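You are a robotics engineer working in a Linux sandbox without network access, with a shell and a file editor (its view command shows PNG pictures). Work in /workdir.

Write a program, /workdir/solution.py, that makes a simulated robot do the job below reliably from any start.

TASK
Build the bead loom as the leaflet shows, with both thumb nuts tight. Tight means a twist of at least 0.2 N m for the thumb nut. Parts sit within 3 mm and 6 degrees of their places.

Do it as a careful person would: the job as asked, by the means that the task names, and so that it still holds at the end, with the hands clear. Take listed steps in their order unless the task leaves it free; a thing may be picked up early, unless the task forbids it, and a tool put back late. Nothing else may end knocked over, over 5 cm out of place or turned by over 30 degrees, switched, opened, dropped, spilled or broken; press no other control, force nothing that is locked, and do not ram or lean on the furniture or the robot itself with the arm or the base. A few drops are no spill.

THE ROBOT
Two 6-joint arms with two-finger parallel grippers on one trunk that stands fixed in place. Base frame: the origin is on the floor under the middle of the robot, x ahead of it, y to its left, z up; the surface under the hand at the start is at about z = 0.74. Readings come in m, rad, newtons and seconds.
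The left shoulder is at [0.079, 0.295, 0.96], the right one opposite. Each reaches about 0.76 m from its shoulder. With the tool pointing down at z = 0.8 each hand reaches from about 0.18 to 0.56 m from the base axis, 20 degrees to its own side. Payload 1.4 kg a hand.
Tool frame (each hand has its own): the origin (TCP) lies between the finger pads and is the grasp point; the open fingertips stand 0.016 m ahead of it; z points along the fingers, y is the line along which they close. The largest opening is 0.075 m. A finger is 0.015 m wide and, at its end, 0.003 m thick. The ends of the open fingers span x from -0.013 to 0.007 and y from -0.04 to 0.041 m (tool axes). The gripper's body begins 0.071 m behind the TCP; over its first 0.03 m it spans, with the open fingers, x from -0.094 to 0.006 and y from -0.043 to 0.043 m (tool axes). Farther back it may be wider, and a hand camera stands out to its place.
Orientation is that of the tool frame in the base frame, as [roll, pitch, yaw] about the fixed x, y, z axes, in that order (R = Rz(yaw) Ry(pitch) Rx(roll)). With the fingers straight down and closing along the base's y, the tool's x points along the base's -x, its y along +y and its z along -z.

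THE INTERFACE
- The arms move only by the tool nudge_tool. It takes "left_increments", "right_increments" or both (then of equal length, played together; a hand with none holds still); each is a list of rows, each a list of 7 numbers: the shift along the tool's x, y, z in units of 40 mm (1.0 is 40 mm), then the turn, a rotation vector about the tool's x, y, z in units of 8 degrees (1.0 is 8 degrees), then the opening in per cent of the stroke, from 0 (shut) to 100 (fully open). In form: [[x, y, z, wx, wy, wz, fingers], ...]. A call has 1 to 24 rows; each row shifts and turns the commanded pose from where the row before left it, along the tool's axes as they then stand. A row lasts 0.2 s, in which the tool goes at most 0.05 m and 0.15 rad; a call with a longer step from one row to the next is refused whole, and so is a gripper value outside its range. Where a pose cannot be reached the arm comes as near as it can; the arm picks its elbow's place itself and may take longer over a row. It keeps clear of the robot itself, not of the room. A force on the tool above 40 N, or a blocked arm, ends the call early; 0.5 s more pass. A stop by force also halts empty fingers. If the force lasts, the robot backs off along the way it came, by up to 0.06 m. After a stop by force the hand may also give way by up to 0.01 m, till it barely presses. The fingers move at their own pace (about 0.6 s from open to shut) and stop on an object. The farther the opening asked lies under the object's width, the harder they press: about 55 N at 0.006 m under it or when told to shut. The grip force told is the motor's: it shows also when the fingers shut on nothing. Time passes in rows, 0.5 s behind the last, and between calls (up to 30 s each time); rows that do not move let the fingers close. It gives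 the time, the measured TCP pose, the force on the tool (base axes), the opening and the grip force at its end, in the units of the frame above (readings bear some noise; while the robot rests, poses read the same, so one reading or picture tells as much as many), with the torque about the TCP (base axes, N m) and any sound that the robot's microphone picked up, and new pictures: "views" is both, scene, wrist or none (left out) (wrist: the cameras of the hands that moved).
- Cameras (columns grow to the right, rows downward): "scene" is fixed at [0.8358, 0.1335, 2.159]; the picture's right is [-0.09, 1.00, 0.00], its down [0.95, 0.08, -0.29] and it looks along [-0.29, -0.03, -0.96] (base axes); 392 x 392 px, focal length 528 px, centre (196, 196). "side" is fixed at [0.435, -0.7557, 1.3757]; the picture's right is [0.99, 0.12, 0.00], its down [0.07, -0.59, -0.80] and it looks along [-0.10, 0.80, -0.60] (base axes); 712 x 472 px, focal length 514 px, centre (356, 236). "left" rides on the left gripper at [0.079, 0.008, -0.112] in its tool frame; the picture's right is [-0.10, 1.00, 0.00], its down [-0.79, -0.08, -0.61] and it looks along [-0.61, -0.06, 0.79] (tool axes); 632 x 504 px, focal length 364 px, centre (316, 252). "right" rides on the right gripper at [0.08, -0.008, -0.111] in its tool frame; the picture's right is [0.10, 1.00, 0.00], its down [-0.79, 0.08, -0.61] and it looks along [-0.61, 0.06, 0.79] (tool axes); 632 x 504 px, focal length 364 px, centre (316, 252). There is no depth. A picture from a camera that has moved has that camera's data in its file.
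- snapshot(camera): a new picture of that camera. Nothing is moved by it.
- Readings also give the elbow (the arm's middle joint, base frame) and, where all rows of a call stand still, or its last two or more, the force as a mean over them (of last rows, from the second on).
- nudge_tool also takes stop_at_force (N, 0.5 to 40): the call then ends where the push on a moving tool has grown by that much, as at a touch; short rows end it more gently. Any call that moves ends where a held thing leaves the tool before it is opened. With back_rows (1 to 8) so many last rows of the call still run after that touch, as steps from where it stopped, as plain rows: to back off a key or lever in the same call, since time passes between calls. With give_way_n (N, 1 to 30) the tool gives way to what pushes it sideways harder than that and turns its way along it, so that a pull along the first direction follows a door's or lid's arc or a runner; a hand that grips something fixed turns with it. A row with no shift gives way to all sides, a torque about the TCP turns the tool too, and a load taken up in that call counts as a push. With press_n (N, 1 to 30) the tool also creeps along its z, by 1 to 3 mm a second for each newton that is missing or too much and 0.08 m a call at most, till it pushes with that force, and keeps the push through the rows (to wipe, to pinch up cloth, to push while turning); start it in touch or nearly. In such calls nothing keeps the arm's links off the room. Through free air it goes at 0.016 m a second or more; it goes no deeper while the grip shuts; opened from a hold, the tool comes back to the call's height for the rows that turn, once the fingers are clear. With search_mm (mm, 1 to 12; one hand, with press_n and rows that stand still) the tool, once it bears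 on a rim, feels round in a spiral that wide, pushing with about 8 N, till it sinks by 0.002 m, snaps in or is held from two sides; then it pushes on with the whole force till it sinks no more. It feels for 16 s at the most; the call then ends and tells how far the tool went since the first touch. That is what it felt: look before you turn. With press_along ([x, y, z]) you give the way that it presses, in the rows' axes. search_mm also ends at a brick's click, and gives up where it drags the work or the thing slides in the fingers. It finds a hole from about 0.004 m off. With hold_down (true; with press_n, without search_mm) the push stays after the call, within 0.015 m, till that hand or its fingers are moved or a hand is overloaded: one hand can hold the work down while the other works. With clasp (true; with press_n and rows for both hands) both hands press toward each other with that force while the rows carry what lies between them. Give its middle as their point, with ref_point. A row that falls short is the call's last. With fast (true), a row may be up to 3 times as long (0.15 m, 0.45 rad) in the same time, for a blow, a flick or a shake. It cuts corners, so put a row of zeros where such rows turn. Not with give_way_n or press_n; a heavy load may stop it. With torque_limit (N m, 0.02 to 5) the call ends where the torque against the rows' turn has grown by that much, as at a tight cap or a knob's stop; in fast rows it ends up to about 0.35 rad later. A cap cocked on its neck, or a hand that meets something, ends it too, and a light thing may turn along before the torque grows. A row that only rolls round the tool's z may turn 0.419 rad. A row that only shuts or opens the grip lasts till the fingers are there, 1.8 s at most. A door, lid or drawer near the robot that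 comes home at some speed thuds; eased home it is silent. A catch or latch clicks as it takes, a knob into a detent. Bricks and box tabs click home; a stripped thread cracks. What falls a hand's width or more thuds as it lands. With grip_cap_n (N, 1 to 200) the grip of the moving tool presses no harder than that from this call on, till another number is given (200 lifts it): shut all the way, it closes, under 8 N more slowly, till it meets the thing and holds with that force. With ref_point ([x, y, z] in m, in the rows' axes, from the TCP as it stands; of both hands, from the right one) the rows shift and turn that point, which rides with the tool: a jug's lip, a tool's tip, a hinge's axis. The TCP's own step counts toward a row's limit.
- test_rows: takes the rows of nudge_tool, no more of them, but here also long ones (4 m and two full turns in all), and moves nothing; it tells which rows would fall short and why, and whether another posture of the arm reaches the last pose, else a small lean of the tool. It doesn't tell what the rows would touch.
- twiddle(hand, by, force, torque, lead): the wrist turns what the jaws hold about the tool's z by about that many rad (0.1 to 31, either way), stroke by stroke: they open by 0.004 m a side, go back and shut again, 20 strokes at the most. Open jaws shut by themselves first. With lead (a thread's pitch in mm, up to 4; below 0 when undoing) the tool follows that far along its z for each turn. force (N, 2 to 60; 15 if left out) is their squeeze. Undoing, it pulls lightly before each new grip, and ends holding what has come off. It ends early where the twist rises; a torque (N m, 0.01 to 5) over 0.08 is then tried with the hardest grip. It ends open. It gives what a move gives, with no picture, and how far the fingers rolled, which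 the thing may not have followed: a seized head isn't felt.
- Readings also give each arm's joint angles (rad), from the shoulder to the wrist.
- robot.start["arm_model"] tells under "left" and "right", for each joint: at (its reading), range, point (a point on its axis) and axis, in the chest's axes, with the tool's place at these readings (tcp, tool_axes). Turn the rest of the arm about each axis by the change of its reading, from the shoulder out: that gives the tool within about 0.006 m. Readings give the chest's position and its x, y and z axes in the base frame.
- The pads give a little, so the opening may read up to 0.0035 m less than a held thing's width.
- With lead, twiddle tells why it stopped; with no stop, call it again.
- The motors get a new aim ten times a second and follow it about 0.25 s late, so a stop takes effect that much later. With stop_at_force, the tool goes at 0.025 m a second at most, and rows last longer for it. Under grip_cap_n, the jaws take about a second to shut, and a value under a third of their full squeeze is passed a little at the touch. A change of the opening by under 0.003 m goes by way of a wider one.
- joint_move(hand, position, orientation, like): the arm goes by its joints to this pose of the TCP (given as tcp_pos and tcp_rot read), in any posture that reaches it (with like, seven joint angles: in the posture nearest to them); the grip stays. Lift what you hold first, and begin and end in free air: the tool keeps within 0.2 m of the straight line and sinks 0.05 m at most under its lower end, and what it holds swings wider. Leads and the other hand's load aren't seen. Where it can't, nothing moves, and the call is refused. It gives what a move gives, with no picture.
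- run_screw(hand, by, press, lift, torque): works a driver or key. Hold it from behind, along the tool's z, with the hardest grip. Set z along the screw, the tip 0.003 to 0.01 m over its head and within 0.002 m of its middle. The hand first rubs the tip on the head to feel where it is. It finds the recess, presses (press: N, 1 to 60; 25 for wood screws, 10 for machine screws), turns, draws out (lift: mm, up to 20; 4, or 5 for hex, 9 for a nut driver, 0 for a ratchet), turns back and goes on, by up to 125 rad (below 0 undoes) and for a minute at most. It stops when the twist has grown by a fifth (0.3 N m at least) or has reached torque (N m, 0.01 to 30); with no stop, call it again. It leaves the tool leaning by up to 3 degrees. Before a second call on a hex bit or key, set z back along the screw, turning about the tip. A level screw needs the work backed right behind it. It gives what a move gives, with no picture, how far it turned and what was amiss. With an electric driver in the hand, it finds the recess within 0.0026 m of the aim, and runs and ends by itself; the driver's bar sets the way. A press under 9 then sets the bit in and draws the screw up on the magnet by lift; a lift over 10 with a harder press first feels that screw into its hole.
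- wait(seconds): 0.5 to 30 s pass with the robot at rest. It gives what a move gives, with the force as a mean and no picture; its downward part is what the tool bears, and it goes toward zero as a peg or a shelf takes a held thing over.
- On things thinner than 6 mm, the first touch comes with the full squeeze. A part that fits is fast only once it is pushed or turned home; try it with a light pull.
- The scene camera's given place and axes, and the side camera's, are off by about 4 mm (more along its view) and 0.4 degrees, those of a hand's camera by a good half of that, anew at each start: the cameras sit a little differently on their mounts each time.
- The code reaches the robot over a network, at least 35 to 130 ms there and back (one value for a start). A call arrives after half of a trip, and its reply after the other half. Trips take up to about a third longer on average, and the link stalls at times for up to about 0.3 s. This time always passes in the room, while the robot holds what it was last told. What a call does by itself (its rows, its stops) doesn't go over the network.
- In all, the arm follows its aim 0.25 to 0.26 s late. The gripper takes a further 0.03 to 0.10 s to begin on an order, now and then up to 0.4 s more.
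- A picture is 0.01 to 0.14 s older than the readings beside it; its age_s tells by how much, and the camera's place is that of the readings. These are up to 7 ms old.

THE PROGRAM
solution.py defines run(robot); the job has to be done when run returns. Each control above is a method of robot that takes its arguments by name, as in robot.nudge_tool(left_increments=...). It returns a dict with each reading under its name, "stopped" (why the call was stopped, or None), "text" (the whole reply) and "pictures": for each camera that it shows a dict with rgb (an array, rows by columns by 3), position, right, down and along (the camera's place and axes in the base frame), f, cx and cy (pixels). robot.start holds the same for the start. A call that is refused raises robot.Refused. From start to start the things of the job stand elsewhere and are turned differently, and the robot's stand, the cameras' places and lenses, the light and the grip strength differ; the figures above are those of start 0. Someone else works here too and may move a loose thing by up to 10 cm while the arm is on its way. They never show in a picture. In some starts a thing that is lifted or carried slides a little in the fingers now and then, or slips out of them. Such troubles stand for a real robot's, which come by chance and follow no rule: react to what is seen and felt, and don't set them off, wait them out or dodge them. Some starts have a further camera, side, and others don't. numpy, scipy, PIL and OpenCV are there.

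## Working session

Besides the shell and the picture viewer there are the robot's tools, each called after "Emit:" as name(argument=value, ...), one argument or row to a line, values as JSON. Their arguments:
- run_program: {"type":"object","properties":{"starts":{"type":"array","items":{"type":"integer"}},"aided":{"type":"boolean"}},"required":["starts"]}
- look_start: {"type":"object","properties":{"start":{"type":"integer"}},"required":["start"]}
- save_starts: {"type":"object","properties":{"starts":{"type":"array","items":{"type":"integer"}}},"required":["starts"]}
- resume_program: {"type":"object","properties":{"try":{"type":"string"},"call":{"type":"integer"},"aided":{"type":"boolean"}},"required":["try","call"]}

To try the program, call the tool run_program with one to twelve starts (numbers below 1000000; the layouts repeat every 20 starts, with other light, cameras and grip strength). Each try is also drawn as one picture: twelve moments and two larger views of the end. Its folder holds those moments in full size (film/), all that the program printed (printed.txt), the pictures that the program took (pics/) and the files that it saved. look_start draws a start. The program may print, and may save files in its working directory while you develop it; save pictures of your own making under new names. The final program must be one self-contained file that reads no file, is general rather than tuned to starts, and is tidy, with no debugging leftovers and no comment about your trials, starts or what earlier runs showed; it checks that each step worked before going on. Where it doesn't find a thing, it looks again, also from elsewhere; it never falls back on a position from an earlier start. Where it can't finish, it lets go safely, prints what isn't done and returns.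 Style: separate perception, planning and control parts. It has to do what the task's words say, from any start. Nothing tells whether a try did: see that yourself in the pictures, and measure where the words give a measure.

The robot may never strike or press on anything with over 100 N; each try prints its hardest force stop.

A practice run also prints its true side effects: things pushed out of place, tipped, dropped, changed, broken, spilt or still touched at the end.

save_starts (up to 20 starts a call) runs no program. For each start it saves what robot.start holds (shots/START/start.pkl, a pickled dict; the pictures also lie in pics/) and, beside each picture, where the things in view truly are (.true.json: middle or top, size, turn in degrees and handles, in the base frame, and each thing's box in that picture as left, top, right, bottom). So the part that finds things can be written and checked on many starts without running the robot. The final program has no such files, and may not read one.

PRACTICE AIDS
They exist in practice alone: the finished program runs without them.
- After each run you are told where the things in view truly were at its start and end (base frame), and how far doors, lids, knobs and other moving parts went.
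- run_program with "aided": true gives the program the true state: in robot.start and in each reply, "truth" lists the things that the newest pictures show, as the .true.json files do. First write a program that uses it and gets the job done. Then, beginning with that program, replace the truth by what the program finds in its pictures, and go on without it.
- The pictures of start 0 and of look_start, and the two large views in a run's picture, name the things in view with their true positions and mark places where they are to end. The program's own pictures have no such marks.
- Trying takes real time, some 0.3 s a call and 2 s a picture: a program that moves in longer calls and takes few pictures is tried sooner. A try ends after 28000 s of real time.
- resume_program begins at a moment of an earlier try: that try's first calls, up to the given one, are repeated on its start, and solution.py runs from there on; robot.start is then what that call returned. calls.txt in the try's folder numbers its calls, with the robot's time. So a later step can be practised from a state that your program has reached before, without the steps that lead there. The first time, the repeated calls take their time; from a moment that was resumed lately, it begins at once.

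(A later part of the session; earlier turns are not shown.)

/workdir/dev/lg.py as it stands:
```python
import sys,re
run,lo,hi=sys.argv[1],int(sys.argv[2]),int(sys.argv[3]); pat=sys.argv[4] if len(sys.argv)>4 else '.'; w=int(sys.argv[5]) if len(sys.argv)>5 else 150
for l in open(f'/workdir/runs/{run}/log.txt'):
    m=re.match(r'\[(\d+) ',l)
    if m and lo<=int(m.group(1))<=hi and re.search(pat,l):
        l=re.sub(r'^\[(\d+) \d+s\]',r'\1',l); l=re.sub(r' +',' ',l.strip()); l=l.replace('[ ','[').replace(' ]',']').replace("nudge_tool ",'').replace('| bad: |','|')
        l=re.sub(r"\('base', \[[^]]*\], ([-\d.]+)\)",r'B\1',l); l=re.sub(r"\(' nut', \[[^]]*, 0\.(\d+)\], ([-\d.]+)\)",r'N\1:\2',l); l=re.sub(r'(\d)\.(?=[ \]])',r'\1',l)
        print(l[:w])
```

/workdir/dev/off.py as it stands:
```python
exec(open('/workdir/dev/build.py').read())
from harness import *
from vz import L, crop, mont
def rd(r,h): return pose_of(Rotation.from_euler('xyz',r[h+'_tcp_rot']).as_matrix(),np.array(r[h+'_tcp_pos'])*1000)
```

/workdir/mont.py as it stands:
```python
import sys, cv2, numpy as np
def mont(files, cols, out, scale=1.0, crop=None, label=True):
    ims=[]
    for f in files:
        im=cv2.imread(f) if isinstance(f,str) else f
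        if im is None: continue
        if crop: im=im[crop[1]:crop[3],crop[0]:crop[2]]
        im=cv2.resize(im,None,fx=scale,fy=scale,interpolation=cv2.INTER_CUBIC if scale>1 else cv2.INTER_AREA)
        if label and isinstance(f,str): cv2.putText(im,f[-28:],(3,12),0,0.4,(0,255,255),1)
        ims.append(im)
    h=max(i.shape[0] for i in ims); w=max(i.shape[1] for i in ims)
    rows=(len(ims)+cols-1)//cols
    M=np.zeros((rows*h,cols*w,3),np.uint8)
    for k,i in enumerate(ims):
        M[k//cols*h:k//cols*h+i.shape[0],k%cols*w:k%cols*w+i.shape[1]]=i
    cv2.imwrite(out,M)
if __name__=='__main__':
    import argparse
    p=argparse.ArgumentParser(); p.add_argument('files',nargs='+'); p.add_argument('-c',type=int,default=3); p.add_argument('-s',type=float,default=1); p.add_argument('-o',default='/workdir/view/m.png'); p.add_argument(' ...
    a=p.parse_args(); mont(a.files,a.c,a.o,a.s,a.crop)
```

```bash
cd /workdir; cat src/p2*.py src/p3*.py src/p7*.py
```

```text
# ==================================================================================================
# Perception: one Kalman filter over the arms' errors, the cameras and the parts
# ==================================================================================================

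class Filter:
    """The joint covariance of the error terms of all frames."""

    def __init__(self):
        self.frames, self.cov = [], np.zeros((0, 0))

    def add(self, frame, cov):
        self.frames.append(frame)
        self.cov = block_diag(self.cov, cov)
        return slice(len(self.cov) - len(cov), len(self.cov))

    def loosen(self, frame, cov, keep=1.0):
        """Keeps a share of what is known of the frame's own terms and adds this uncertainty."""
        self.cov[frame.slot] *= keep
        self.cov[:, frame.slot] *= keep
        self.cov[frame.slot, frame.slot] += cov

    def update(self, jacobian, information, pull):
        link = self.cov @ jacobian.T
        gain = link @ np.linalg.inv(np.eye(6) + information @ jacobian @ link)
        self.cov -= gain @ information @ link.T
        self.cov = (self.cov + self.cov.T) / 2
        step = gain @ pull
        for frame in self.frames:
            frame.correct(step[frame.slot])


class Frame:
    """A pose relative to a parent frame (None is the robot's base), with a twist as its error."""

    def __init__(self, estimates, parent, local, cov):
        self.filter, self.parent, self.local = estimates, parent, local
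        self.slot = estimates.add(self, cov)

    @property
    def pose(self):
        return self.parent.pose @ self.local if self.parent else self.local

    def jacobian(self):
        """The frame's twist about the base origin for each error term of the filter."""
        result = self.parent.jacobian() if self.parent else np.zeros((6, len(self.filter.cov)))
        result[:, self.slot] += self.own_jacobian()
        return result

    def own_jacobian(self):
        return adjoint(self.pose)

    def correct(self, step):
        self.local = self.local @ from_twist(step)


class Linkage(Frame):
    """An arm's joints, which differ from their readings by offset, sag under weight and backlash."""

    MASSES = [(1, (0, 0, 132), 1.2), (2, (120, 0, 50), 0.9), (3, (20, 0, -50), 0.45), (4, (0, 0, -30), 0.4),
              (5, (0, 0, -90), 0.7)]

    def __init__(self, estimates, side):
        mount = Frame(estimates, None, SAME, spread(5, 5, 3, 0.1, 0.1, 0.5))
        sigmas = np.r_[[30] * 6, 0, 1, 2.5, 6, 6, 0, [2.5] * 6] / 1000
        super().__init__(estimates, mount, SAME, np.diag(sigmas ** 2))
        self.side = side
        self.terms = np.r_[[0] * 6, 0, 1.3, 3, 7, 7, 0, -2.5, [0] * 5] / 1000
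        self.read(np.zeros(6), np.zeros(6))

    def features(self, q, drive):
        links = link_poses(self.side, q)
        twists, torque = joint_twists(self.side, links), np.zeros(6)
        for link, centre, mass in self.MASSES:
            weight = -9.81e-3 * mass * Z
            torque[:link + 1] += (np.r_[weight, np.cross(carry(links[link], centre), weight)] @ twists)[:link + 1]
        return np.hstack([np.eye(6), np.diag(torque), np.diag(drive)])

    def read(self, readings, drive):
        """Takes the motors' angles and the way, from -1 to 1, in which each one is driven."""
        self.readings, self.drive = readings, drive
        self.effects = self.features(readings, drive)
        self.weight = np.diag(self.effects, 6)
        self.correct(0)

    def correct(self, step):
        self.terms = self.terms + step
        self.links = link_poses(self.side, self.readings + self.effects @ self.terms)
        self.local = self.links[-1]

    def own_jacobian(self):
        return adjoint(self.parent.pose) @ joint_twists(self.side, self.links) @ self.effects

    def true_angles(self, tools):
        return joint_angles(self.side, inverse(self.parent.pose) @ tools)

    def readings_at(self, tool, drive=np.zeros(6)):
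        q = self.true_angles(tool)
        return q - self.features(q - self.terms[:6], drive) @ self.terms if np.isfinite(q).all() else q


class Hand(Frame):
    """The true tool frame: the linkage's, plus a small error that changes as the arm moves."""

    WANDER = spread(0.7, 0.7, 0.7, 0.2, 0.2, 0.2)
    FINGERS, PALM, JAWS = {side: finger_shape(side) for side in (1, -1)}, palm_shape(), open_jaws_shape()

    def __init__(self, estimates, name):
        side = SIDES[name]
        super().__init__(estimates, Linkage(estimates, side), SAME, self.WANDER)
        mount = shift(79.5, 7.9 * side, -111.4) @ turn(Z, (90 + 5.6 * side) * DEG) @ turn(X, -37.74 * DEG)
        self.camera = Frame(estimates, self, mount, spread(2.5, 2.5, 3.5, 0.3, 0.3, 0.3))
        self.name, self.side, self.width = name, side, FULL_OPENING

    def read(self, readings, drive, width):
        keep = 0.9 * np.exp(-norm(readings - self.parent.readings) / 0.4)
        self.local = from_twist(keep * to_twist(self.local))
        self.filter.loosen(self, self.WANDER * (1 - keep ** 2), keep)
        self.parent.read(readings, drive)
        self.width = width

    def readings_at(self, tool, drive=np.zeros(6)):
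        """The motor angles at which the tool truly has this pose."""
        return self.parent.readings_at(tool @ inverse(self.local), drive)

    def pose_at(self, readings):
        """The pose that the tool truly has at these motor angles."""
        linkage = self.parent
        q = readings + linkage.features(readings, np.zeros(6)) @ linkage.terms
        return linkage.parent.pose @ tool_pose(self.side, q) @ self.local

    def parts(self):
        """The gripper's shapes with their poses."""
        pose = self.pose
        fingers = [(shape, pose @ shift(y=side * self.width / 2)) for side, shape in self.FINGERS.items()]
        return fingers + [(self.PALM, pose)]


Samples = namedtuple("Samples", "pixels normals outline motion")
Match = namedtuple("Match", "score count twist information pull")


class View:
    """One picture, in which shapes are fitted to edges."""

    STRONG = 14.0

    def __init__(self, picture, camera):
        self.camera, self.focal = camera, picture["f"]
        self.centre = np.array([picture["cx"], picture["cy"]]) - 0.5
        self.image = cv2.GaussianBlur(picture["rgb"].astype(np.float32), (0, 0), 0.6)
        self.size = np.array(self.image.shape[1::-1])
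        self.directions = self.edge_directions()
        self.random = np.random.default_rng(0)

    def edge_directions(self):
        """Cosine and sine of twice the direction of the colour gradient, scaled by its strength."""
        dx, dy = (cv2.Sobel(self.image, -1, *order, scale=0.125) for order in ((1, 0), (0, 1)))
        xx, yy, xy = (np.einsum("ijk,ijk->ij", a, b) for a, b in ((dx, dx), (dy, dy), (dx, dy)))
        doubled = np.dstack([xx - yy, 2 * xy]) / (xx + yy + (self.STRONG / 2) ** 2)[..., None]
        return cv2.GaussianBlur(doubled, (0, 0), 1.5)

    def project(self, points):
        return points[..., :2] / np.maximum(points[..., 2:], 1.0) * self.focal + self.centre

    def inside(self, pixels, border=4):
        return ((pixels > border) & (pixels < self.size - 1 - border)).all(-1)

    @staticmethod
    def lookup(image, pixels, border=cv2.BORDER_REPLICATE):
        return cv2.remap(image, pixels.astype(np.float32), None, cv2.INTER_LINEAR, borderMode=border)

    @staticmethod
    def hidden(points, solids):
        """Tells for points in the camera's frame whether one of the convex solids is in the way."""
        if not solids or not len(points):
            return np.zeros(len(points), bool)
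        planes, starts = np.vstack(solids), np.cumsum([0] + [len(solid) for solid in solids[:-1]])
        slope = points @ planes[:, :3].T + 1e-9
        crossing = -planes[:, 3] / slope
        enters = np.maximum.reduceat(np.where(slope < 0, crossing, 0), starts, axis=1)
        leaves = np.minimum.reduceat(np.where(slope > 0, crossing, 1), starts, axis=1)
        return (np.maximum(enters, 0) < np.minimum(leaves, 1)).any(1)

    def samples(self, shape, pose, others):
        """The visible edge samples of a shape at a pose in the camera's frame."""
        own, tangents, outward = shape.seen_from(inverse(pose)[:3, 3])
        points, rotation = carry(pose, own), pose[:3, :3]
        pixels = self.project(points)
        along = self.project(points + tangents @ rotation.T) - pixels
        kept = np.flatnonzero(self.inside(pixels) & (norm(along) * points[:, 2] > 0.25 * self.focal))
        kept = kept[::max(1, int(2.0 * pose[2, 3] / (self.focal * shape.step)))]
        back = inverse(pose)
        kept = kept[~self.hidden(points[kept], others + [planes @ back for planes in shape.planes])]
        own, points, pixels = own[kept], points[kept], pixels[kept]
        normals = unit(along[kept, ::-1] * [-1, 1])
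        lens = np.zeros((len(kept), 2, 3))
        lens[:, :, :2], lens[:, :, 2] = np.eye(2), -points[:, :2] / points[:, 2:]
        lens = lens @ rotation * (self.focal / points[:, 2, None, None])
        outline = np.sign(np.einsum("ni,nij,nj->n", normals, lens, outward[kept]))
        return Samples(pixels, normals, outline, np.concatenate([lens, np.cross(own[:, None], lens)], axis=2))

    def edges_near(self, samples, radius):
        """Offsets along the normals, and weights, of the three strongest edges by each sample."""
        steps = np.arange(-radius - 1, radius + 1.1, 0.5)
        line = samples.pixels[:, None] + steps[:, None] * samples.normals[:, None]
        across = (samples.normals[:, ::-1] * [-1, 1])[:, None]
        profile = sum(self.lookup(self.image, line + k * across) for k in (-1.3, 0, 1.3)) / 3
        slope = norm(profile[:, 2:] - profile[:, :-2])
        before, here, after = slope[:, :-2], slope[:, 1:-1], slope[:, 2:]
        peaks = here * ((here > before) & (here >= after))
        best = np.argsort(-peaks, axis=1)[:, :3]
        before, here, after, peaks = (np.take_along_axis(a, best, 1) for a in (before, here, after, peaks))
        fraction = np.clip(0.5 * (before - after) / np.minimum(before - 2 * here + after, -1e-6), -1, 1)
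        return steps[2:-2][best] + 0.5 * fraction, np.clip((peaks - 2) / (self.STRONG - 2), 0, 1)

    def guesses(self, samples, prior, count=2):
        """Twists within the prior that lay the samples on edges of like direction, by random search."""
        values, axes = np.linalg.eigh(prior)
        root = axes * np.sqrt(np.maximum(values, 0))
        stride = 1 + len(samples.pixels) // 120
        pixels, normals, motion = samples.pixels[::stride], samples.normals[::stride], samples.motion[::stride] @ root
        doubled = np.c_[normals[:, 0] ** 2 - normals[:, 1] ** 2, 2 * normals.prod(1)]
        reach = np.sqrt((motion ** 2).sum((1, 2)).mean())
        if reach < 2:
            return [np.zeros(6)]

        def merit(draws):
            spots = pixels + (draws @ motion.reshape(-1, 6).T).reshape(len(draws), -1, 2)
            found = self.lookup(self.directions, spots, cv2.BORDER_CONSTANT)
            return found.reshape(len(draws), -1) @ doubled.ravel() / len(pixels) - 0.004 * (draws ** 2).sum(1)

        draws = self.random.normal(size=(int(np.clip(12 * reach ** 2, 300, 6000)), 6)) * 1.3
        draws[0] = 0
        draws = draws[np.argsort(-merit(draws))[:12]]
        for scatter in (5, 3, 1.5):
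            tries = draws[:, None] + self.random.normal(size=(len(draws), 60, 6)) * min(1, scatter / reach)
            tries[:, 0] = draws
            merits = merit(tries.reshape(-1, 6)).reshape(len(draws), -1)
            draws = tries[np.arange(len(draws)), merits.argmax(1)][np.argsort(-merits.max(1))]
        chosen = []
        for draw in draws:
            if all(norm(motion @ (draw - other)).mean() > 3 for other in chosen):
                chosen.append(draw)
        return [root @ draw for draw in chosen[:count]]

    def refine(self, shape, pose, others, prior, twist):
        """Pulls the shape onto the edges. A seventh term takes up outlines that look too wide or narrow."""
        prior, state = block_diag(prior, 0.3 ** 2), np.r_[twist, 0]
        for radius, widths in ((6, (2.5, 2.0, 1.5, 1.2)), (3, (1.2, 0.9, 0.9))):
            samples = self.samples(shape, pose @ from_twist(state[:6]), others)
            if len(samples.pixels) < 12:
                return None
            offsets, weights = self.edges_near(samples, radius)
            jacobian = np.c_[np.einsum("ni,nij->nj", samples.normals, samples.motion), samples.outline]
            offsets += (jacobian[:, :6] @ state[:6])[:, None]
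            for width in widths:
                likely = weights * np.exp(-0.5 * ((offsets - (jacobian @ state)[:, None]) / width) ** 2)
                rows, best = np.arange(len(likely)), likely.argmax(1)
                weight = likely[rows, best] / (likely.sum(1) + 0.05) * weights[rows, best] / width ** 2
                information = jacobian.T @ (jacobian * weight[:, None])
                pull = jacobian.T @ (weight * offsets[rows, best])
                state = prior @ np.linalg.solve(np.eye(7) + information @ prior, pull)
        share = information[:6, 6] / (information[6, 6] + 1 / prior[6, 6])
        return Match(likely.max(1).mean(), len(likely), state[:6],
                     information[:6, :6] - np.outer(share, information[6, :6]), pull[:6] - share * pull[6])

    def match(self, shape, pose, others, prior):
        """The best fit of a shape near a pose in the camera's frame, or None if too little of it shows."""
        samples = self.samples(shape, pose, others)
        if len(samples.pixels) < 12:
            return None
        matches = [self.refine(shape, pose, others, prior, twist) for twist in self.guesses(samples, prior)]
        return max(filter(None, matches), key=lambda match: match.score, default=None)


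# ==================================================================================================
# Control: one soft arm
# ==================================================================================================

class Trouble(Exception):
    """A step did not work as planned."""


class Arm:
    """Moves an arm along joint paths, with its command ahead of each joint by that joint's friction."""

    FRICTION = np.array([7, 18, 14, 14, 13, 13]) / 1000
    LEAD = np.array([6.7, 7, 11.5, 11.5, 11, 10.6]) / 1000
    BEARING, LIFTING = np.array([[0, 1.35, 0, 0, 0, 0], [0, 1, 1.7, 7, 12, 0]]) / 1000  # more lead for each N m
    RUN_UP = np.array([12, 12, 12, 15, 15, 15]) / 1000
    STIFFNESS = np.array([80, 80, 80, 10, 10, 10]) * 1000

    def __init__(self, robot, hand):
        self.robot, self.hand, self.name = robot, hand, hand.name
        self.trims = {way: np.zeros(6) for way in (1, -1)}
        self.opening, self.calls = FULL_OPENING, 0
        self.read(robot.start)

    def read(self, reply, command=None):
        """Takes in the robot's reply to a command. Where that is not known, the readings stand in for it."""
        rotation = Rotation.from_euler("xyz", reply[self.name + "_tcp_rot"]).as_matrix()
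        tool = pose_of(rotation, np.array(reply[self.name + "_tcp_pos"]) * 1000)
        self.reply, self.readings = reply, joint_angles(self.hand.side, tool)
        self.command = self.readings if command is None else command
        self.drive = np.clip((self.command - self.readings) / self.FRICTION, -1, 1)
        self.hand.read(self.readings, self.drive, 1000 * reply[self.name + "_width"])

    def twist(self):
        """The torque about the vertical that the motors feel against a clockwise turn, in N m."""
        return self.reply[self.name + "_wrist_torque"][2]

    def leads(self, way):
        """How far the command runs ahead of each joint that moves this way. Lifting a weight takes more."""
        weight = self.hand.parent.weight
        return way * (self.LEAD + np.abs(weight) * (self.BEARING + self.LIFTING * (way * weight < 0))) + self.trims[way]

    def jump(self, q):
        """A move by the robot's own planner, if it agrees, after which the command is known exactly."""
        pose = tool_pose(self.hand.side, q)
        with suppress(self.robot.Refused):
            reply = self.robot.joint_move(hand=self.name, position=(pose[:3, 3] / 1000).tolist(),
                                          orientation=Rotation.from_matrix(pose[:3, :3]).as_euler("xyz").tolist(),
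                                          like=np.insert(q, 2, 0).tolist())
            self.calls = 0
            self.read(reply, q)

    def reset(self):
        """Sets the command anew, since the robot's drifts from it with every call."""
        self.jump(self.command)

    def rows(self, commands, stride):
        rows, pose = [], tool_pose(self.hand.side, self.command)
        for command in commands:
            goal = tool_pose(self.hand.side, command)
            twist = to_twist(inverse(pose) @ goal)
            for step in between(pose, goal, 1 + int(max(norm(twist[:3]) / 48, norm(twist[3:]) / 0.145) / stride)):
                twist, pose = to_twist(inverse(pose) @ step), step
                rows.append([*twist[:3] / 40, *twist[3:] / (8 * DEG), 100 * self.opening / FULL_OPENING])
        return np.array(rows).tolist()

    def play(self, commands, look=False, **options):
        """Sends joint commands, one set a row. If the robot halts, the command is set anew where it stands."""
        if not np.isfinite(commands).all():
            raise Trouble(f"the {self.name} arm is too short")
        rows = self.rows(commands, 3 if options.get("fast") else 1)
        for start in range(0, len(rows), 24):
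            options[self.name + "_increments"] = rows[start:start + 24]
            try:
                reply = self.robot.nudge_tool(views="wrist" if look and start + 24 >= len(rows) else "none", **options)
            except self.robot.Refused as refusal:
                reply = self.robot.wait(seconds=0.5) | {"stopped": str(refusal)}
            if reply["stopped"] or "out of reach" in reply["text"]:
                self.read(reply)
                self.reset()
                raise Trouble(reply["stopped"] or f"the {self.name} arm fell short")
        self.calls += 1
        self.read(reply, commands[-1])

    def follow(self, path, look=False, opening=None, push=0.0, rest=1, **options):
        """Sets the fingers, passes through joint readings, one set a row, and rests at the last.

        All the way the joints bear down on what the tool touches with push newtons.
        """
        pause = [] if opening is None else [self.command]
        self.opening = self.opening if opening is None else opening
        links = self.hand.parent.links
        load = -push * np.r_[Z, np.cross(links[-1][:3, 3], Z)] @ joint_twists(self.hand.side, links) / self.STIFFNESS
        steps = np.diff([self.readings, *path], axis=0)
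        way = np.where(np.abs(steps) > 0.0008, np.sign(steps), np.clip(load / 0.004, -1, 1))
        commands = path + load + (self.leads(1) * (1 + way) + self.leads(-1) * (1 - way)) / 2
        self.play([*pause, *commands, *[commands[-1]] * rest], look, **options)

    def through(self, poses):
        return np.array([self.hand.readings_at(pose, self.drive) for pose in poses])

    def glide(self, goal, pace=5.0, look=False, push=0.0):
        """Moves the tool straight to the goal, by pace millimetres a row."""
        count = 1 + int(separation(self.hand.pose, goal, 50) / pace)
        self.follow(self.through(between(self.hand.pose, goal, count)), look, push=push)

    def withdraw(self, distance, look=False):
        """Draws the fingers straight up and off, or as far as the arm can stretch."""
        goal = shift(*upward(self.hand.pose) * distance) @ self.hand.pose
        self.glide(within_reach(self.hand, goal), 8, look)

    def settle(self, goal, start):
        """Comes to the goal by way of the start, with every joint in steady motion, and looks."""
        first = self.hand.readings_at(within_reach(self.hand, start))
        way = np.where(self.hand.readings_at(goal) > first, 1, -1)
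        last = self.hand.readings_at(goal, way)
        if not np.isfinite(last).all():
            raise Trouble(f"the {self.name} arm is too short")
        first = last - way * np.maximum(way * (last - first), self.RUN_UP)
        back = np.linspace(self.readings, first, 3 + int(np.abs(first - self.readings).max() / 0.03))[1:]
        self.follow(np.vstack([back, np.linspace(first, last, 4)[1:]]), look=True)
        for sign, trims in self.trims.items():
            trims[:] = np.clip(trims + 0.5 * (way == sign) * np.clip(last - self.readings, -0.01, 0.01), -0.013, 0.013)

    def wiggle(self, centre, radius, heading, push):
        """Bears down and rubs to and fro through the centre, so that a part on a rim finds its hole."""
        rows = np.arange(1, 25)
        angles, offsets = (heading + 60 * ((rows - 1) // 8)) * DEG, radius * np.sin(rows * np.pi / 4)
        poses = [shift(offset * np.cos(angle), offset * np.sin(angle)) @ centre for offset, angle in zip(offsets, angles)]
        self.follow(np.array([self.hand.readings_at(pose) for pose in poses[:-2] + [centre]]), look=True, push=push)

    def relax(self):
        """Takes all load off the joints."""
        self.follow(np.array([self.readings]))

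    def set_opening(self, opening, look=False, **options):
        self.opening = float(np.clip(opening, 0, FULL_OPENING))
        self.play([self.command] * 2, look, **options)
```

```bash
cd /workdir; cat dev/harness.py | head -150; cat dev/stub.py; cat dev/t46.py; ls runs/026_start116 | head -80 | tr '\n' ' '; python dev/lg.py 026_start116 380 420 . 200 | head -80
```

```text
import os; os.environ['OMP_NUM_THREADS']='1'; os.environ['OPENBLAS_NUM_THREADS']='1'
import sys; sys.path.insert(0,'/workdir/dev'); sys.path.insert(0,'/workdir')
import loom, json, time, pickle, traceback, re, copy
from loom import *
import models
cv2.setNumThreads(1)
np.set_printoptions(precision=1,suppress=True,linewidth=200)
KINDS={k.name:k for k in vars(loom).values() if isinstance(k,Kind)}
def mm(M): M=M.copy(); M[:3,3]*=1000; return M
def truth(s):
    th=json.load(open(f'/workdir/shots/{s%20}/pics/000_scene.true.json'))['things']
    out=[(n,mm(M)) for n,M in models.truth_poses(th)]
    sp=[t['name'].replace(' thread','') for t in th if 'spool' in t['name']]
    return [(sp.pop(0) if n=='spool' else n,M) for n,M in out]
def overlay(w,view,s=1,jaws=False):
    im=cv2.resize(np.clip(view.image[:,:,::-1],0,255).astype(np.uint8),None,fx=s,fy=s,interpolation=cv2.INTER_CUBIC)
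    back=inverse(view.camera.pose)
    items=[(b.kind.shape,b.pose,w.solids(view,b.pose,b.kind,[b])) for b in w.bodies if b.known]
    if jaws: items.append((Hand.JAWS,view.camera.parent.pose,[]))
    for sh,P,so in items:
        for p in view.samples(sh,back@P,so).pixels: cv2.circle(im,tuple(int(v) for v in ((p+.5)*s-.5)*16),16 if s>1.5 else 10,(0,255,0),-1,cv2.LINE_AA,4)
    return im
class Watchdog(BaseException): pass
class Spy:
    "wraps the robot: logs every call"
    def __init__(s,robot,limit): s.r=robot; s.start=robot.start; s.Refused=robot.Refused; s.n=0; s.log=[]; s.out=open('log.txt','w',buffering=1); s.clock=0; s.limit=limit; s.troubles=0
    def say(s,*a):
        f=lambda x:'%.2f'%x if isinstance(x,float) else '' if x is None else [(t['name'][-4:],t['centre'],t['yaw']) for t in x if 'base' in t['name'] or 'nut' in t['name'] and t['centre'][2]>.77] if isinstance(x,list) and x and isinstance(x[0],dict) else x
        print('[%d %.0fs]'%(s.n,s.clock),*map(f,a),file=s.out)
    def __getattr__(s,name):
        if name.startswith('__'): raise AttributeError(name)
        def call(**k):
            if s.clock>s.limit or os.path.exists('/workdir/STOP'): raise Watchdog()
            try: r=getattr(s.r,name)(**k)
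            except s.Refused as e: s.say('!! refused',name,e); raise
            s.n+=1; s.clock=r.get('clock',s.clock)
            s.log.append((s.n,name,k,{a:b for a,b in r.items() if a!='pictures'}))
            t=r['text']; odd=[l for l in t.split('\n') if not re.match(r'^(clock|left_|right_|chest|truth|left joints|right joints)',l) and l.strip()]
            if r.get('stopped') or re.search('short|reach|meet|sound|heard|click|thud',t): s.say('!!',name,'|',' '.join(odd)[:300])
            return r
        return call
def init_truth(w,s):
    tr=truth(s)
    for b in w.bodies:
        if not b.parent and b.kind is not LEAFLET:
            i=[n for n,M in tr].index(b.kind.name); b.put_on_table(tr.pop(i)[1])
def instrument(spy):
    os.makedirs('ov',exist_ok=True); spy.views=[]; spy.moves=[]
    Worker.note=lambda self,*a: spy.say(*a)
    observe=World.observe
    def observe2(self,view,first=()):
        hand=view.camera.parent; before=hand.pose; m=observe(self,view,first)
        cv2.imwrite('ov/%03d.jpg'%spy.n,overlay(self,view,1.5),[1,80])
        spy.say('   see',hand.name[0],' '.join('%s %.2f/%d'%(b.kind.name[:5],m[b].score,m[b].count) if m.get(b) else b.kind.name[:5]+' -' for b in first),'| bad:',' '.join('%s %.2f/%d'%(b.kind.name[:5],x.score,x.count) for b,x in m.items() if x and x.score<.55 and b not in first),'| hand',to_twist(inverse(before)@hand.pose)[:3])
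        spy.views.append((spy.n,hand.name,hand.parent.readings,hand.parent.drive,hand.pose,hand.camera.pose,[(b.kind.name,b.pose) for b in self.bodies if b.known],hand.width))
        return m
    World.observe=observe2
    put,lose=Body.put_on_table,Body.lose
    def put2(self,pose): put(self,pose); spy.say('found',self.kind.name,pose[:3,3],np.degrees(np.arctan2(pose[1,0],pose[0,0])))
    def lose2(self): lose(self); spy.say('LOST',self.kind.name,self.pose[:3,3])
    Body.put_on_table,Body.lose=put2,lose2
    spot=Sweep.spot
    def spot2(self,body):
        t=time.process_time(); r=spot(self,body); key=body.kind.name
        tr=[(x['centre'],x['yaw'],x['tilt']) for c in spy.log[-1:] for x in c[3].get('truth') or [] if key in x['name'] or key.replace(' ',' thread ') in x['name']]
        spy.say('SWEEP',key,'%.1fs'%(time.process_time()-t),*((carry(body.pose,body.kind.middle),'z',body.pose[:3,2],'x',body.pose[:3,0]) if r else ('-',)),str(tr))
        if r: cv2.imwrite('ov/%03d.jpg'%spy.n,overlay(self.world,self.view,1.5),[1,80])
        return r
    Sweep.spot=spot2
    play=Arm.play
    def play2(self,commands,*a,**k):
        q0,c0=self.readings,self.command; play(self,commands,*a,**k)
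        spy.moves.append((spy.n,self.name,sys._getframe(2).f_code.co_name,q0,c0,np.array(commands),self.readings,self.hand.width))
    Arm.play=play2
    step=Job.step
    def step2(self,i):
        checkpoint(self,spy); step(self,i)
    Job.step=step2
def checkpoint(job,spy):
    w=job.worker; r=w.robot; w.robot=None; rep={}
    for a in w.arms.values(): a.robot=None; rep[a]=a.reply; a.reply={**a.reply,'pictures':{}}
    class P(pickle.Pickler):
        def persistent_id(s,o): return o.name if isinstance(o,Kind) else None
    P(open('ck_%03d.pkl'%spy.n,'wb')).dump(job)
    w.robot=r
    for a in w.arms.values(): a.robot=r; a.reply=rep[a]
def restore(path,spy):
    class U(pickle.Unpickler):
        def persistent_load(s,n): return KINDS[n]
    job=U(open(path,'rb')).load(); job.worker.robot=spy
    for a in job.worker.arms.values(): a.robot=spy
    return job
def start_number(): return int(re.search(r'start(\d+)',os.getcwd()).group(1))
def wrap(body,limit=1700):
    def run(robot):
        spy=Spy(robot,limit); instrument(spy); t=time.process_time()
        try: body(spy)
        except (Exception,Watchdog): spy.say(traceback.format_exc()); print(traceback.format_exc()[-300:])
        spy.say('cpu',time.process_time()-t)
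        pickle.dump(dict(calls=spy.log,views=spy.views,moves=spy.moves),open('log.pkl','wb'))
    return run
def inject(spy,plan):
    "dev only: plan = {(kind name, nth travel with it): fraction of the route}; opens the fingers there to practise finding fallen parts"
    travel=Worker.travel; count=Counter()
    def travel2(self,arm,goal,look=True):
        held=self.world.held(arm.hand)
        if held:
            count[held[0].kind.name]+=1; f=plan.get((held[0].kind.name,count[held[0].kind.name]))
            if f is not None:
                path=route(self.world,arm.hand,goal); arm.follow(path[:max(1,int(len(path)*f))])
                arm.reset(); arm.set_opening(arm.hand.width+12); arm.set_opening(0); spy.say('INJECT',held[0].kind.name,held[0].pose[:3,3])
                raise Trouble('the part left the hand')
        travel(self,arm,goal,look)
    Worker.travel=travel2
import sys; sys.path.insert(0,'/workdir/dev')
from harness import *
def body(spy):
    plan=json.load(open('/workdir/dev/inject.json')).get(str(start_number()),[])
    inject(spy,{(k,n):f for k,n,f in plan}); loom.run(spy)
run=wrap(body,2600)
from t14 import *
job=restore('/workdir/runs/025_start108/ck_118.pkl',None); w=job.world
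for (n,h,q,d,H,C,bs,wd),p in views('025_start108'):
    if n in(122,125,128,131,141):
        hand=w.hands[h]; hand.read(q,d,wd); v=View(p,hand.camera); t=time.time()
        bar=[b for b in w.bodies if b.kind is BAR and b.parent is not w.base][0]
        if n==128: bar.local=shift(z=22)@bar.local; w.take(bar,hand)
        if n>130: w.relocate(v)
        b=hand.pose; m=w.observe(v,[w.base,bar] if n>130 else [bar]); print(n,(hand.pose-b)[:3,3],w.base.pose[:3,3],[(k.kind.name[:4],round(x.score,2)) for k,x in m.items() if x],time.time()-t)
calls.txt ck_020.pkl ck_040.pkl ck_058.pkl ck_079.pkl ck_099.pkl ck_117.pkl ck_139.pkl ck_219.pkl ck_350.pkl ck_369.pkl ck_387.pkl ck_399.pkl ck_402.pkl film film.png log.pkl log.txt ov pics printed.txt solution.py 380 see r base 0.87/122 rolle 0.75/111 | hand [-0.4 0.4 0.3]
380 aim [-0.9 -0.9 -2.5] 0.37
381 see r base 0.86/115 rolle 0.75/111 | hand [-0.2 -0.3 0.1]
381 aim [0.4 -0.8 -1] 0.29
382 see r base 0.87/125 rolle 0.74/111 | bad: reed 0.55/59 | hand [-0.2 -0.1 0.1]
382 at [-0.6 -0 20.4 -0.1 -0.1 -0.1]
383 see r base 0.89/135 rolle 0.70/89 | hand [-0.5 0.1 -0.1]
383 at [-0.6 0.1 6.5 -0.1 -0 -0]
384 see r base 0.81/141 rolle 0.69/72 | hand [-0 0.2 0.1]
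384 at [-1.8 -0.1 0.4 -0.1 0.3 0]
387 see r base 0.88/120 rolle 0.81/104 | hand [-0.2 -0.4 0]
387 seated [-0.9 0 -0.5 -0 -0.2 0.2]
387 done 9
387 plan reed left 0.23 8 12
391 see l rest 0.60/192 reed 0.61/121 | hand [0.3 -0.2 -0.5]
392 see l rest 0.57/165 reed 0.82/119 | hand [-0.4 -0.2 -0]
392 aim [-0.2 0.1 -1.1] 0.13
393 see l rest 0.58/155 reed 0.77/119 | hand [0.1 -0.9 -0]
393 at grasp [1.2 0.4 0.4]
396 see l reed 0.79/81 | hand [0.2 -0.2 -0.3]
396 in hand [-1.5 -0.1 1.2 -0.1 1.4 0.1] 11.00
398 !! | stopped in row 7 (left hand): the held thing left the tool; the commanded pose is now the measured one
399 TROUBLE stopped in row 7 (left hand): the held thing left the tool; the commanded pose is now the measured one
399 LOST reed [494.2 335.2 877.2]
400 see l | hand [-0.1 0.1 -0.4]
400 SWEEP reed 1.8s - [([0.484, 0.338, 0.76], -88.0, 9), ([0.549, -0.226, 0.76], -65.0, 24)]
401 see l | hand [1.2 -0.4 -0.1]
401 found reed [490.2 351.9 745.8] -175.92
401 SWEEP reed 1.5s [496.9 351 745.7] z [0 0 1] x [-1 -0.1 0] [([0.484, 0.338, 0.76], -88.0, 9), ([0.549, -0.226, 0.76], -65.0, 24)]
402 see l reed 0.54/112 | hand [0.1 0.9 -0.4]
402 TROUBLE the reed cannot be brought to its place
402 TROUBLE the reed cannot be brought to its place
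402 TROUBLE the reed cannot be brought to its place
402 TROUBLE the reed cannot be brought to its place
402 TROUBLE the reed cannot be brought to its place
402 TROUBLE the reed cannot be brought to its place
402 TROUBLE the reed cannot be brought to its place
402 TROUBLE the reed cannot be brought to its place
402 TROUBLE the reed cannot be brought to its place
403 cpu 143.75
```

```bash
cd /workdir; python dev/m.py 2 1.0 - 026_start116:396,400,401,402; cat dev/t14.py; cat dev/m.py
```

```text
from off import *
import glob,collections
def pic(run,n,h,off=0):
    f=glob.glob(f'/workdir/runs/{run}/pics/*_{h}.png'); return sorted(f)
def views(run):
    lg=L(run); fs={h:pic(run,0,h) for h in SIDES}; idx={h:1 if fs[h] and fs[h][0].split('/')[-1].startswith('000') else 0 for h in SIDES}; byn={}
    for n,name,k,r in lg['calls']:
        h=k.get('camera') if name=='snapshot' else [x for x in SIDES if x+'_increments' in k][0] if k.get('views')=='wrist' else None
        if h in SIDES and idx[h]<len(fs[h]): byn[n]=fs[h][idx[h]]; idx[h]+=1
    for v in lg['views']:
        if v[0] in byn:
            f=byn[v[0]]; p=json.load(open(f[:-4]+'.json')); p['rgb']=cv2.imread(f)[:,:,::-1]; yield v,p
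if __name__=='__main__':
  res=collections.defaultdict(list)
  for run in ['015_start4','015_start7','015_start12','015_start14','015_start16']:
    for (n,h,q,d,H,C,bs),p in views(run):
        if n>320 or run.endswith('4') and 226<n<400: continue
        w=World(); hand=w.hands[h]; hand.width=40
        for k,M in bs: w.add(KINDS[k]).put_on_table(M)
        cam=Frame(w.filter,None,C,np.zeros((6,6))); v=None
        for b in w.bodies:
            P=inverse(C)@b.pose; dist=norm(P[:3,3])
            if b.kind.name in('nut','bar','teal spool','red spool') and abs(b.pose[2,3]-740)<1 and dist<230:
                v=v or View(p,cam); sol=w.solids(v,b.pose,b.kind,[b])+[pl@inverse(inverse(C)@H@shift(y=s*20)) for s in(1,-1) for pl in Hand.FINGERS[s].planes]
                m=v.match(b.kind.shape,P,sol,spread(4,4,4,.1,.1,1))
                if m and m.count>60: res[b.kind.name[-5:]].append((unit(P[:3,3])@P[:3,:3]@m.twist[:3],m.score))
  for k,x in res.items(): x=np.array(x); print(k,len(x),'ray %.1f +- %.1f score %.2f'%(x[:,0].mean(),x[:,0].std(),x[:,1].mean()))
import sys,cv2,glob; sys.path.insert(0,'/workdir')
from mont import mont
# usage: m.py cols scale x0,y0,x1,y1 run:call ...
cols=int(sys.argv[1]); s=float(sys.argv[2]); box=[int(v) for v in sys.argv[3].split(',')] if ',' in sys.argv[3] else None
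ims=[]
for a in sys.argv[4:]:
    run,calls=a.split(':')
    for c in calls.split(','):
        f=glob.glob(f'/workdir/runs/{run}/ov/{int(c):03d}.jpg') if c.isdigit() else sorted(glob.glob(f'/workdir/runs/{run}/{c}*'))[-1:]
        im=cv2.imread(f[0])
        if box: im=im[box[1]:box[3],box[0]:box[2]]
        im=cv2.resize(im,None,fx=s,fy=s,interpolation=cv2.INTER_AREA if s<1 else cv2.INTER_CUBIC); cv2.putText(im,run+':'+c,(4,14),0,0.5,(255,0,255),1); ims.append(im)
mont(ims,cols,'/workdir/view/m.png')
```

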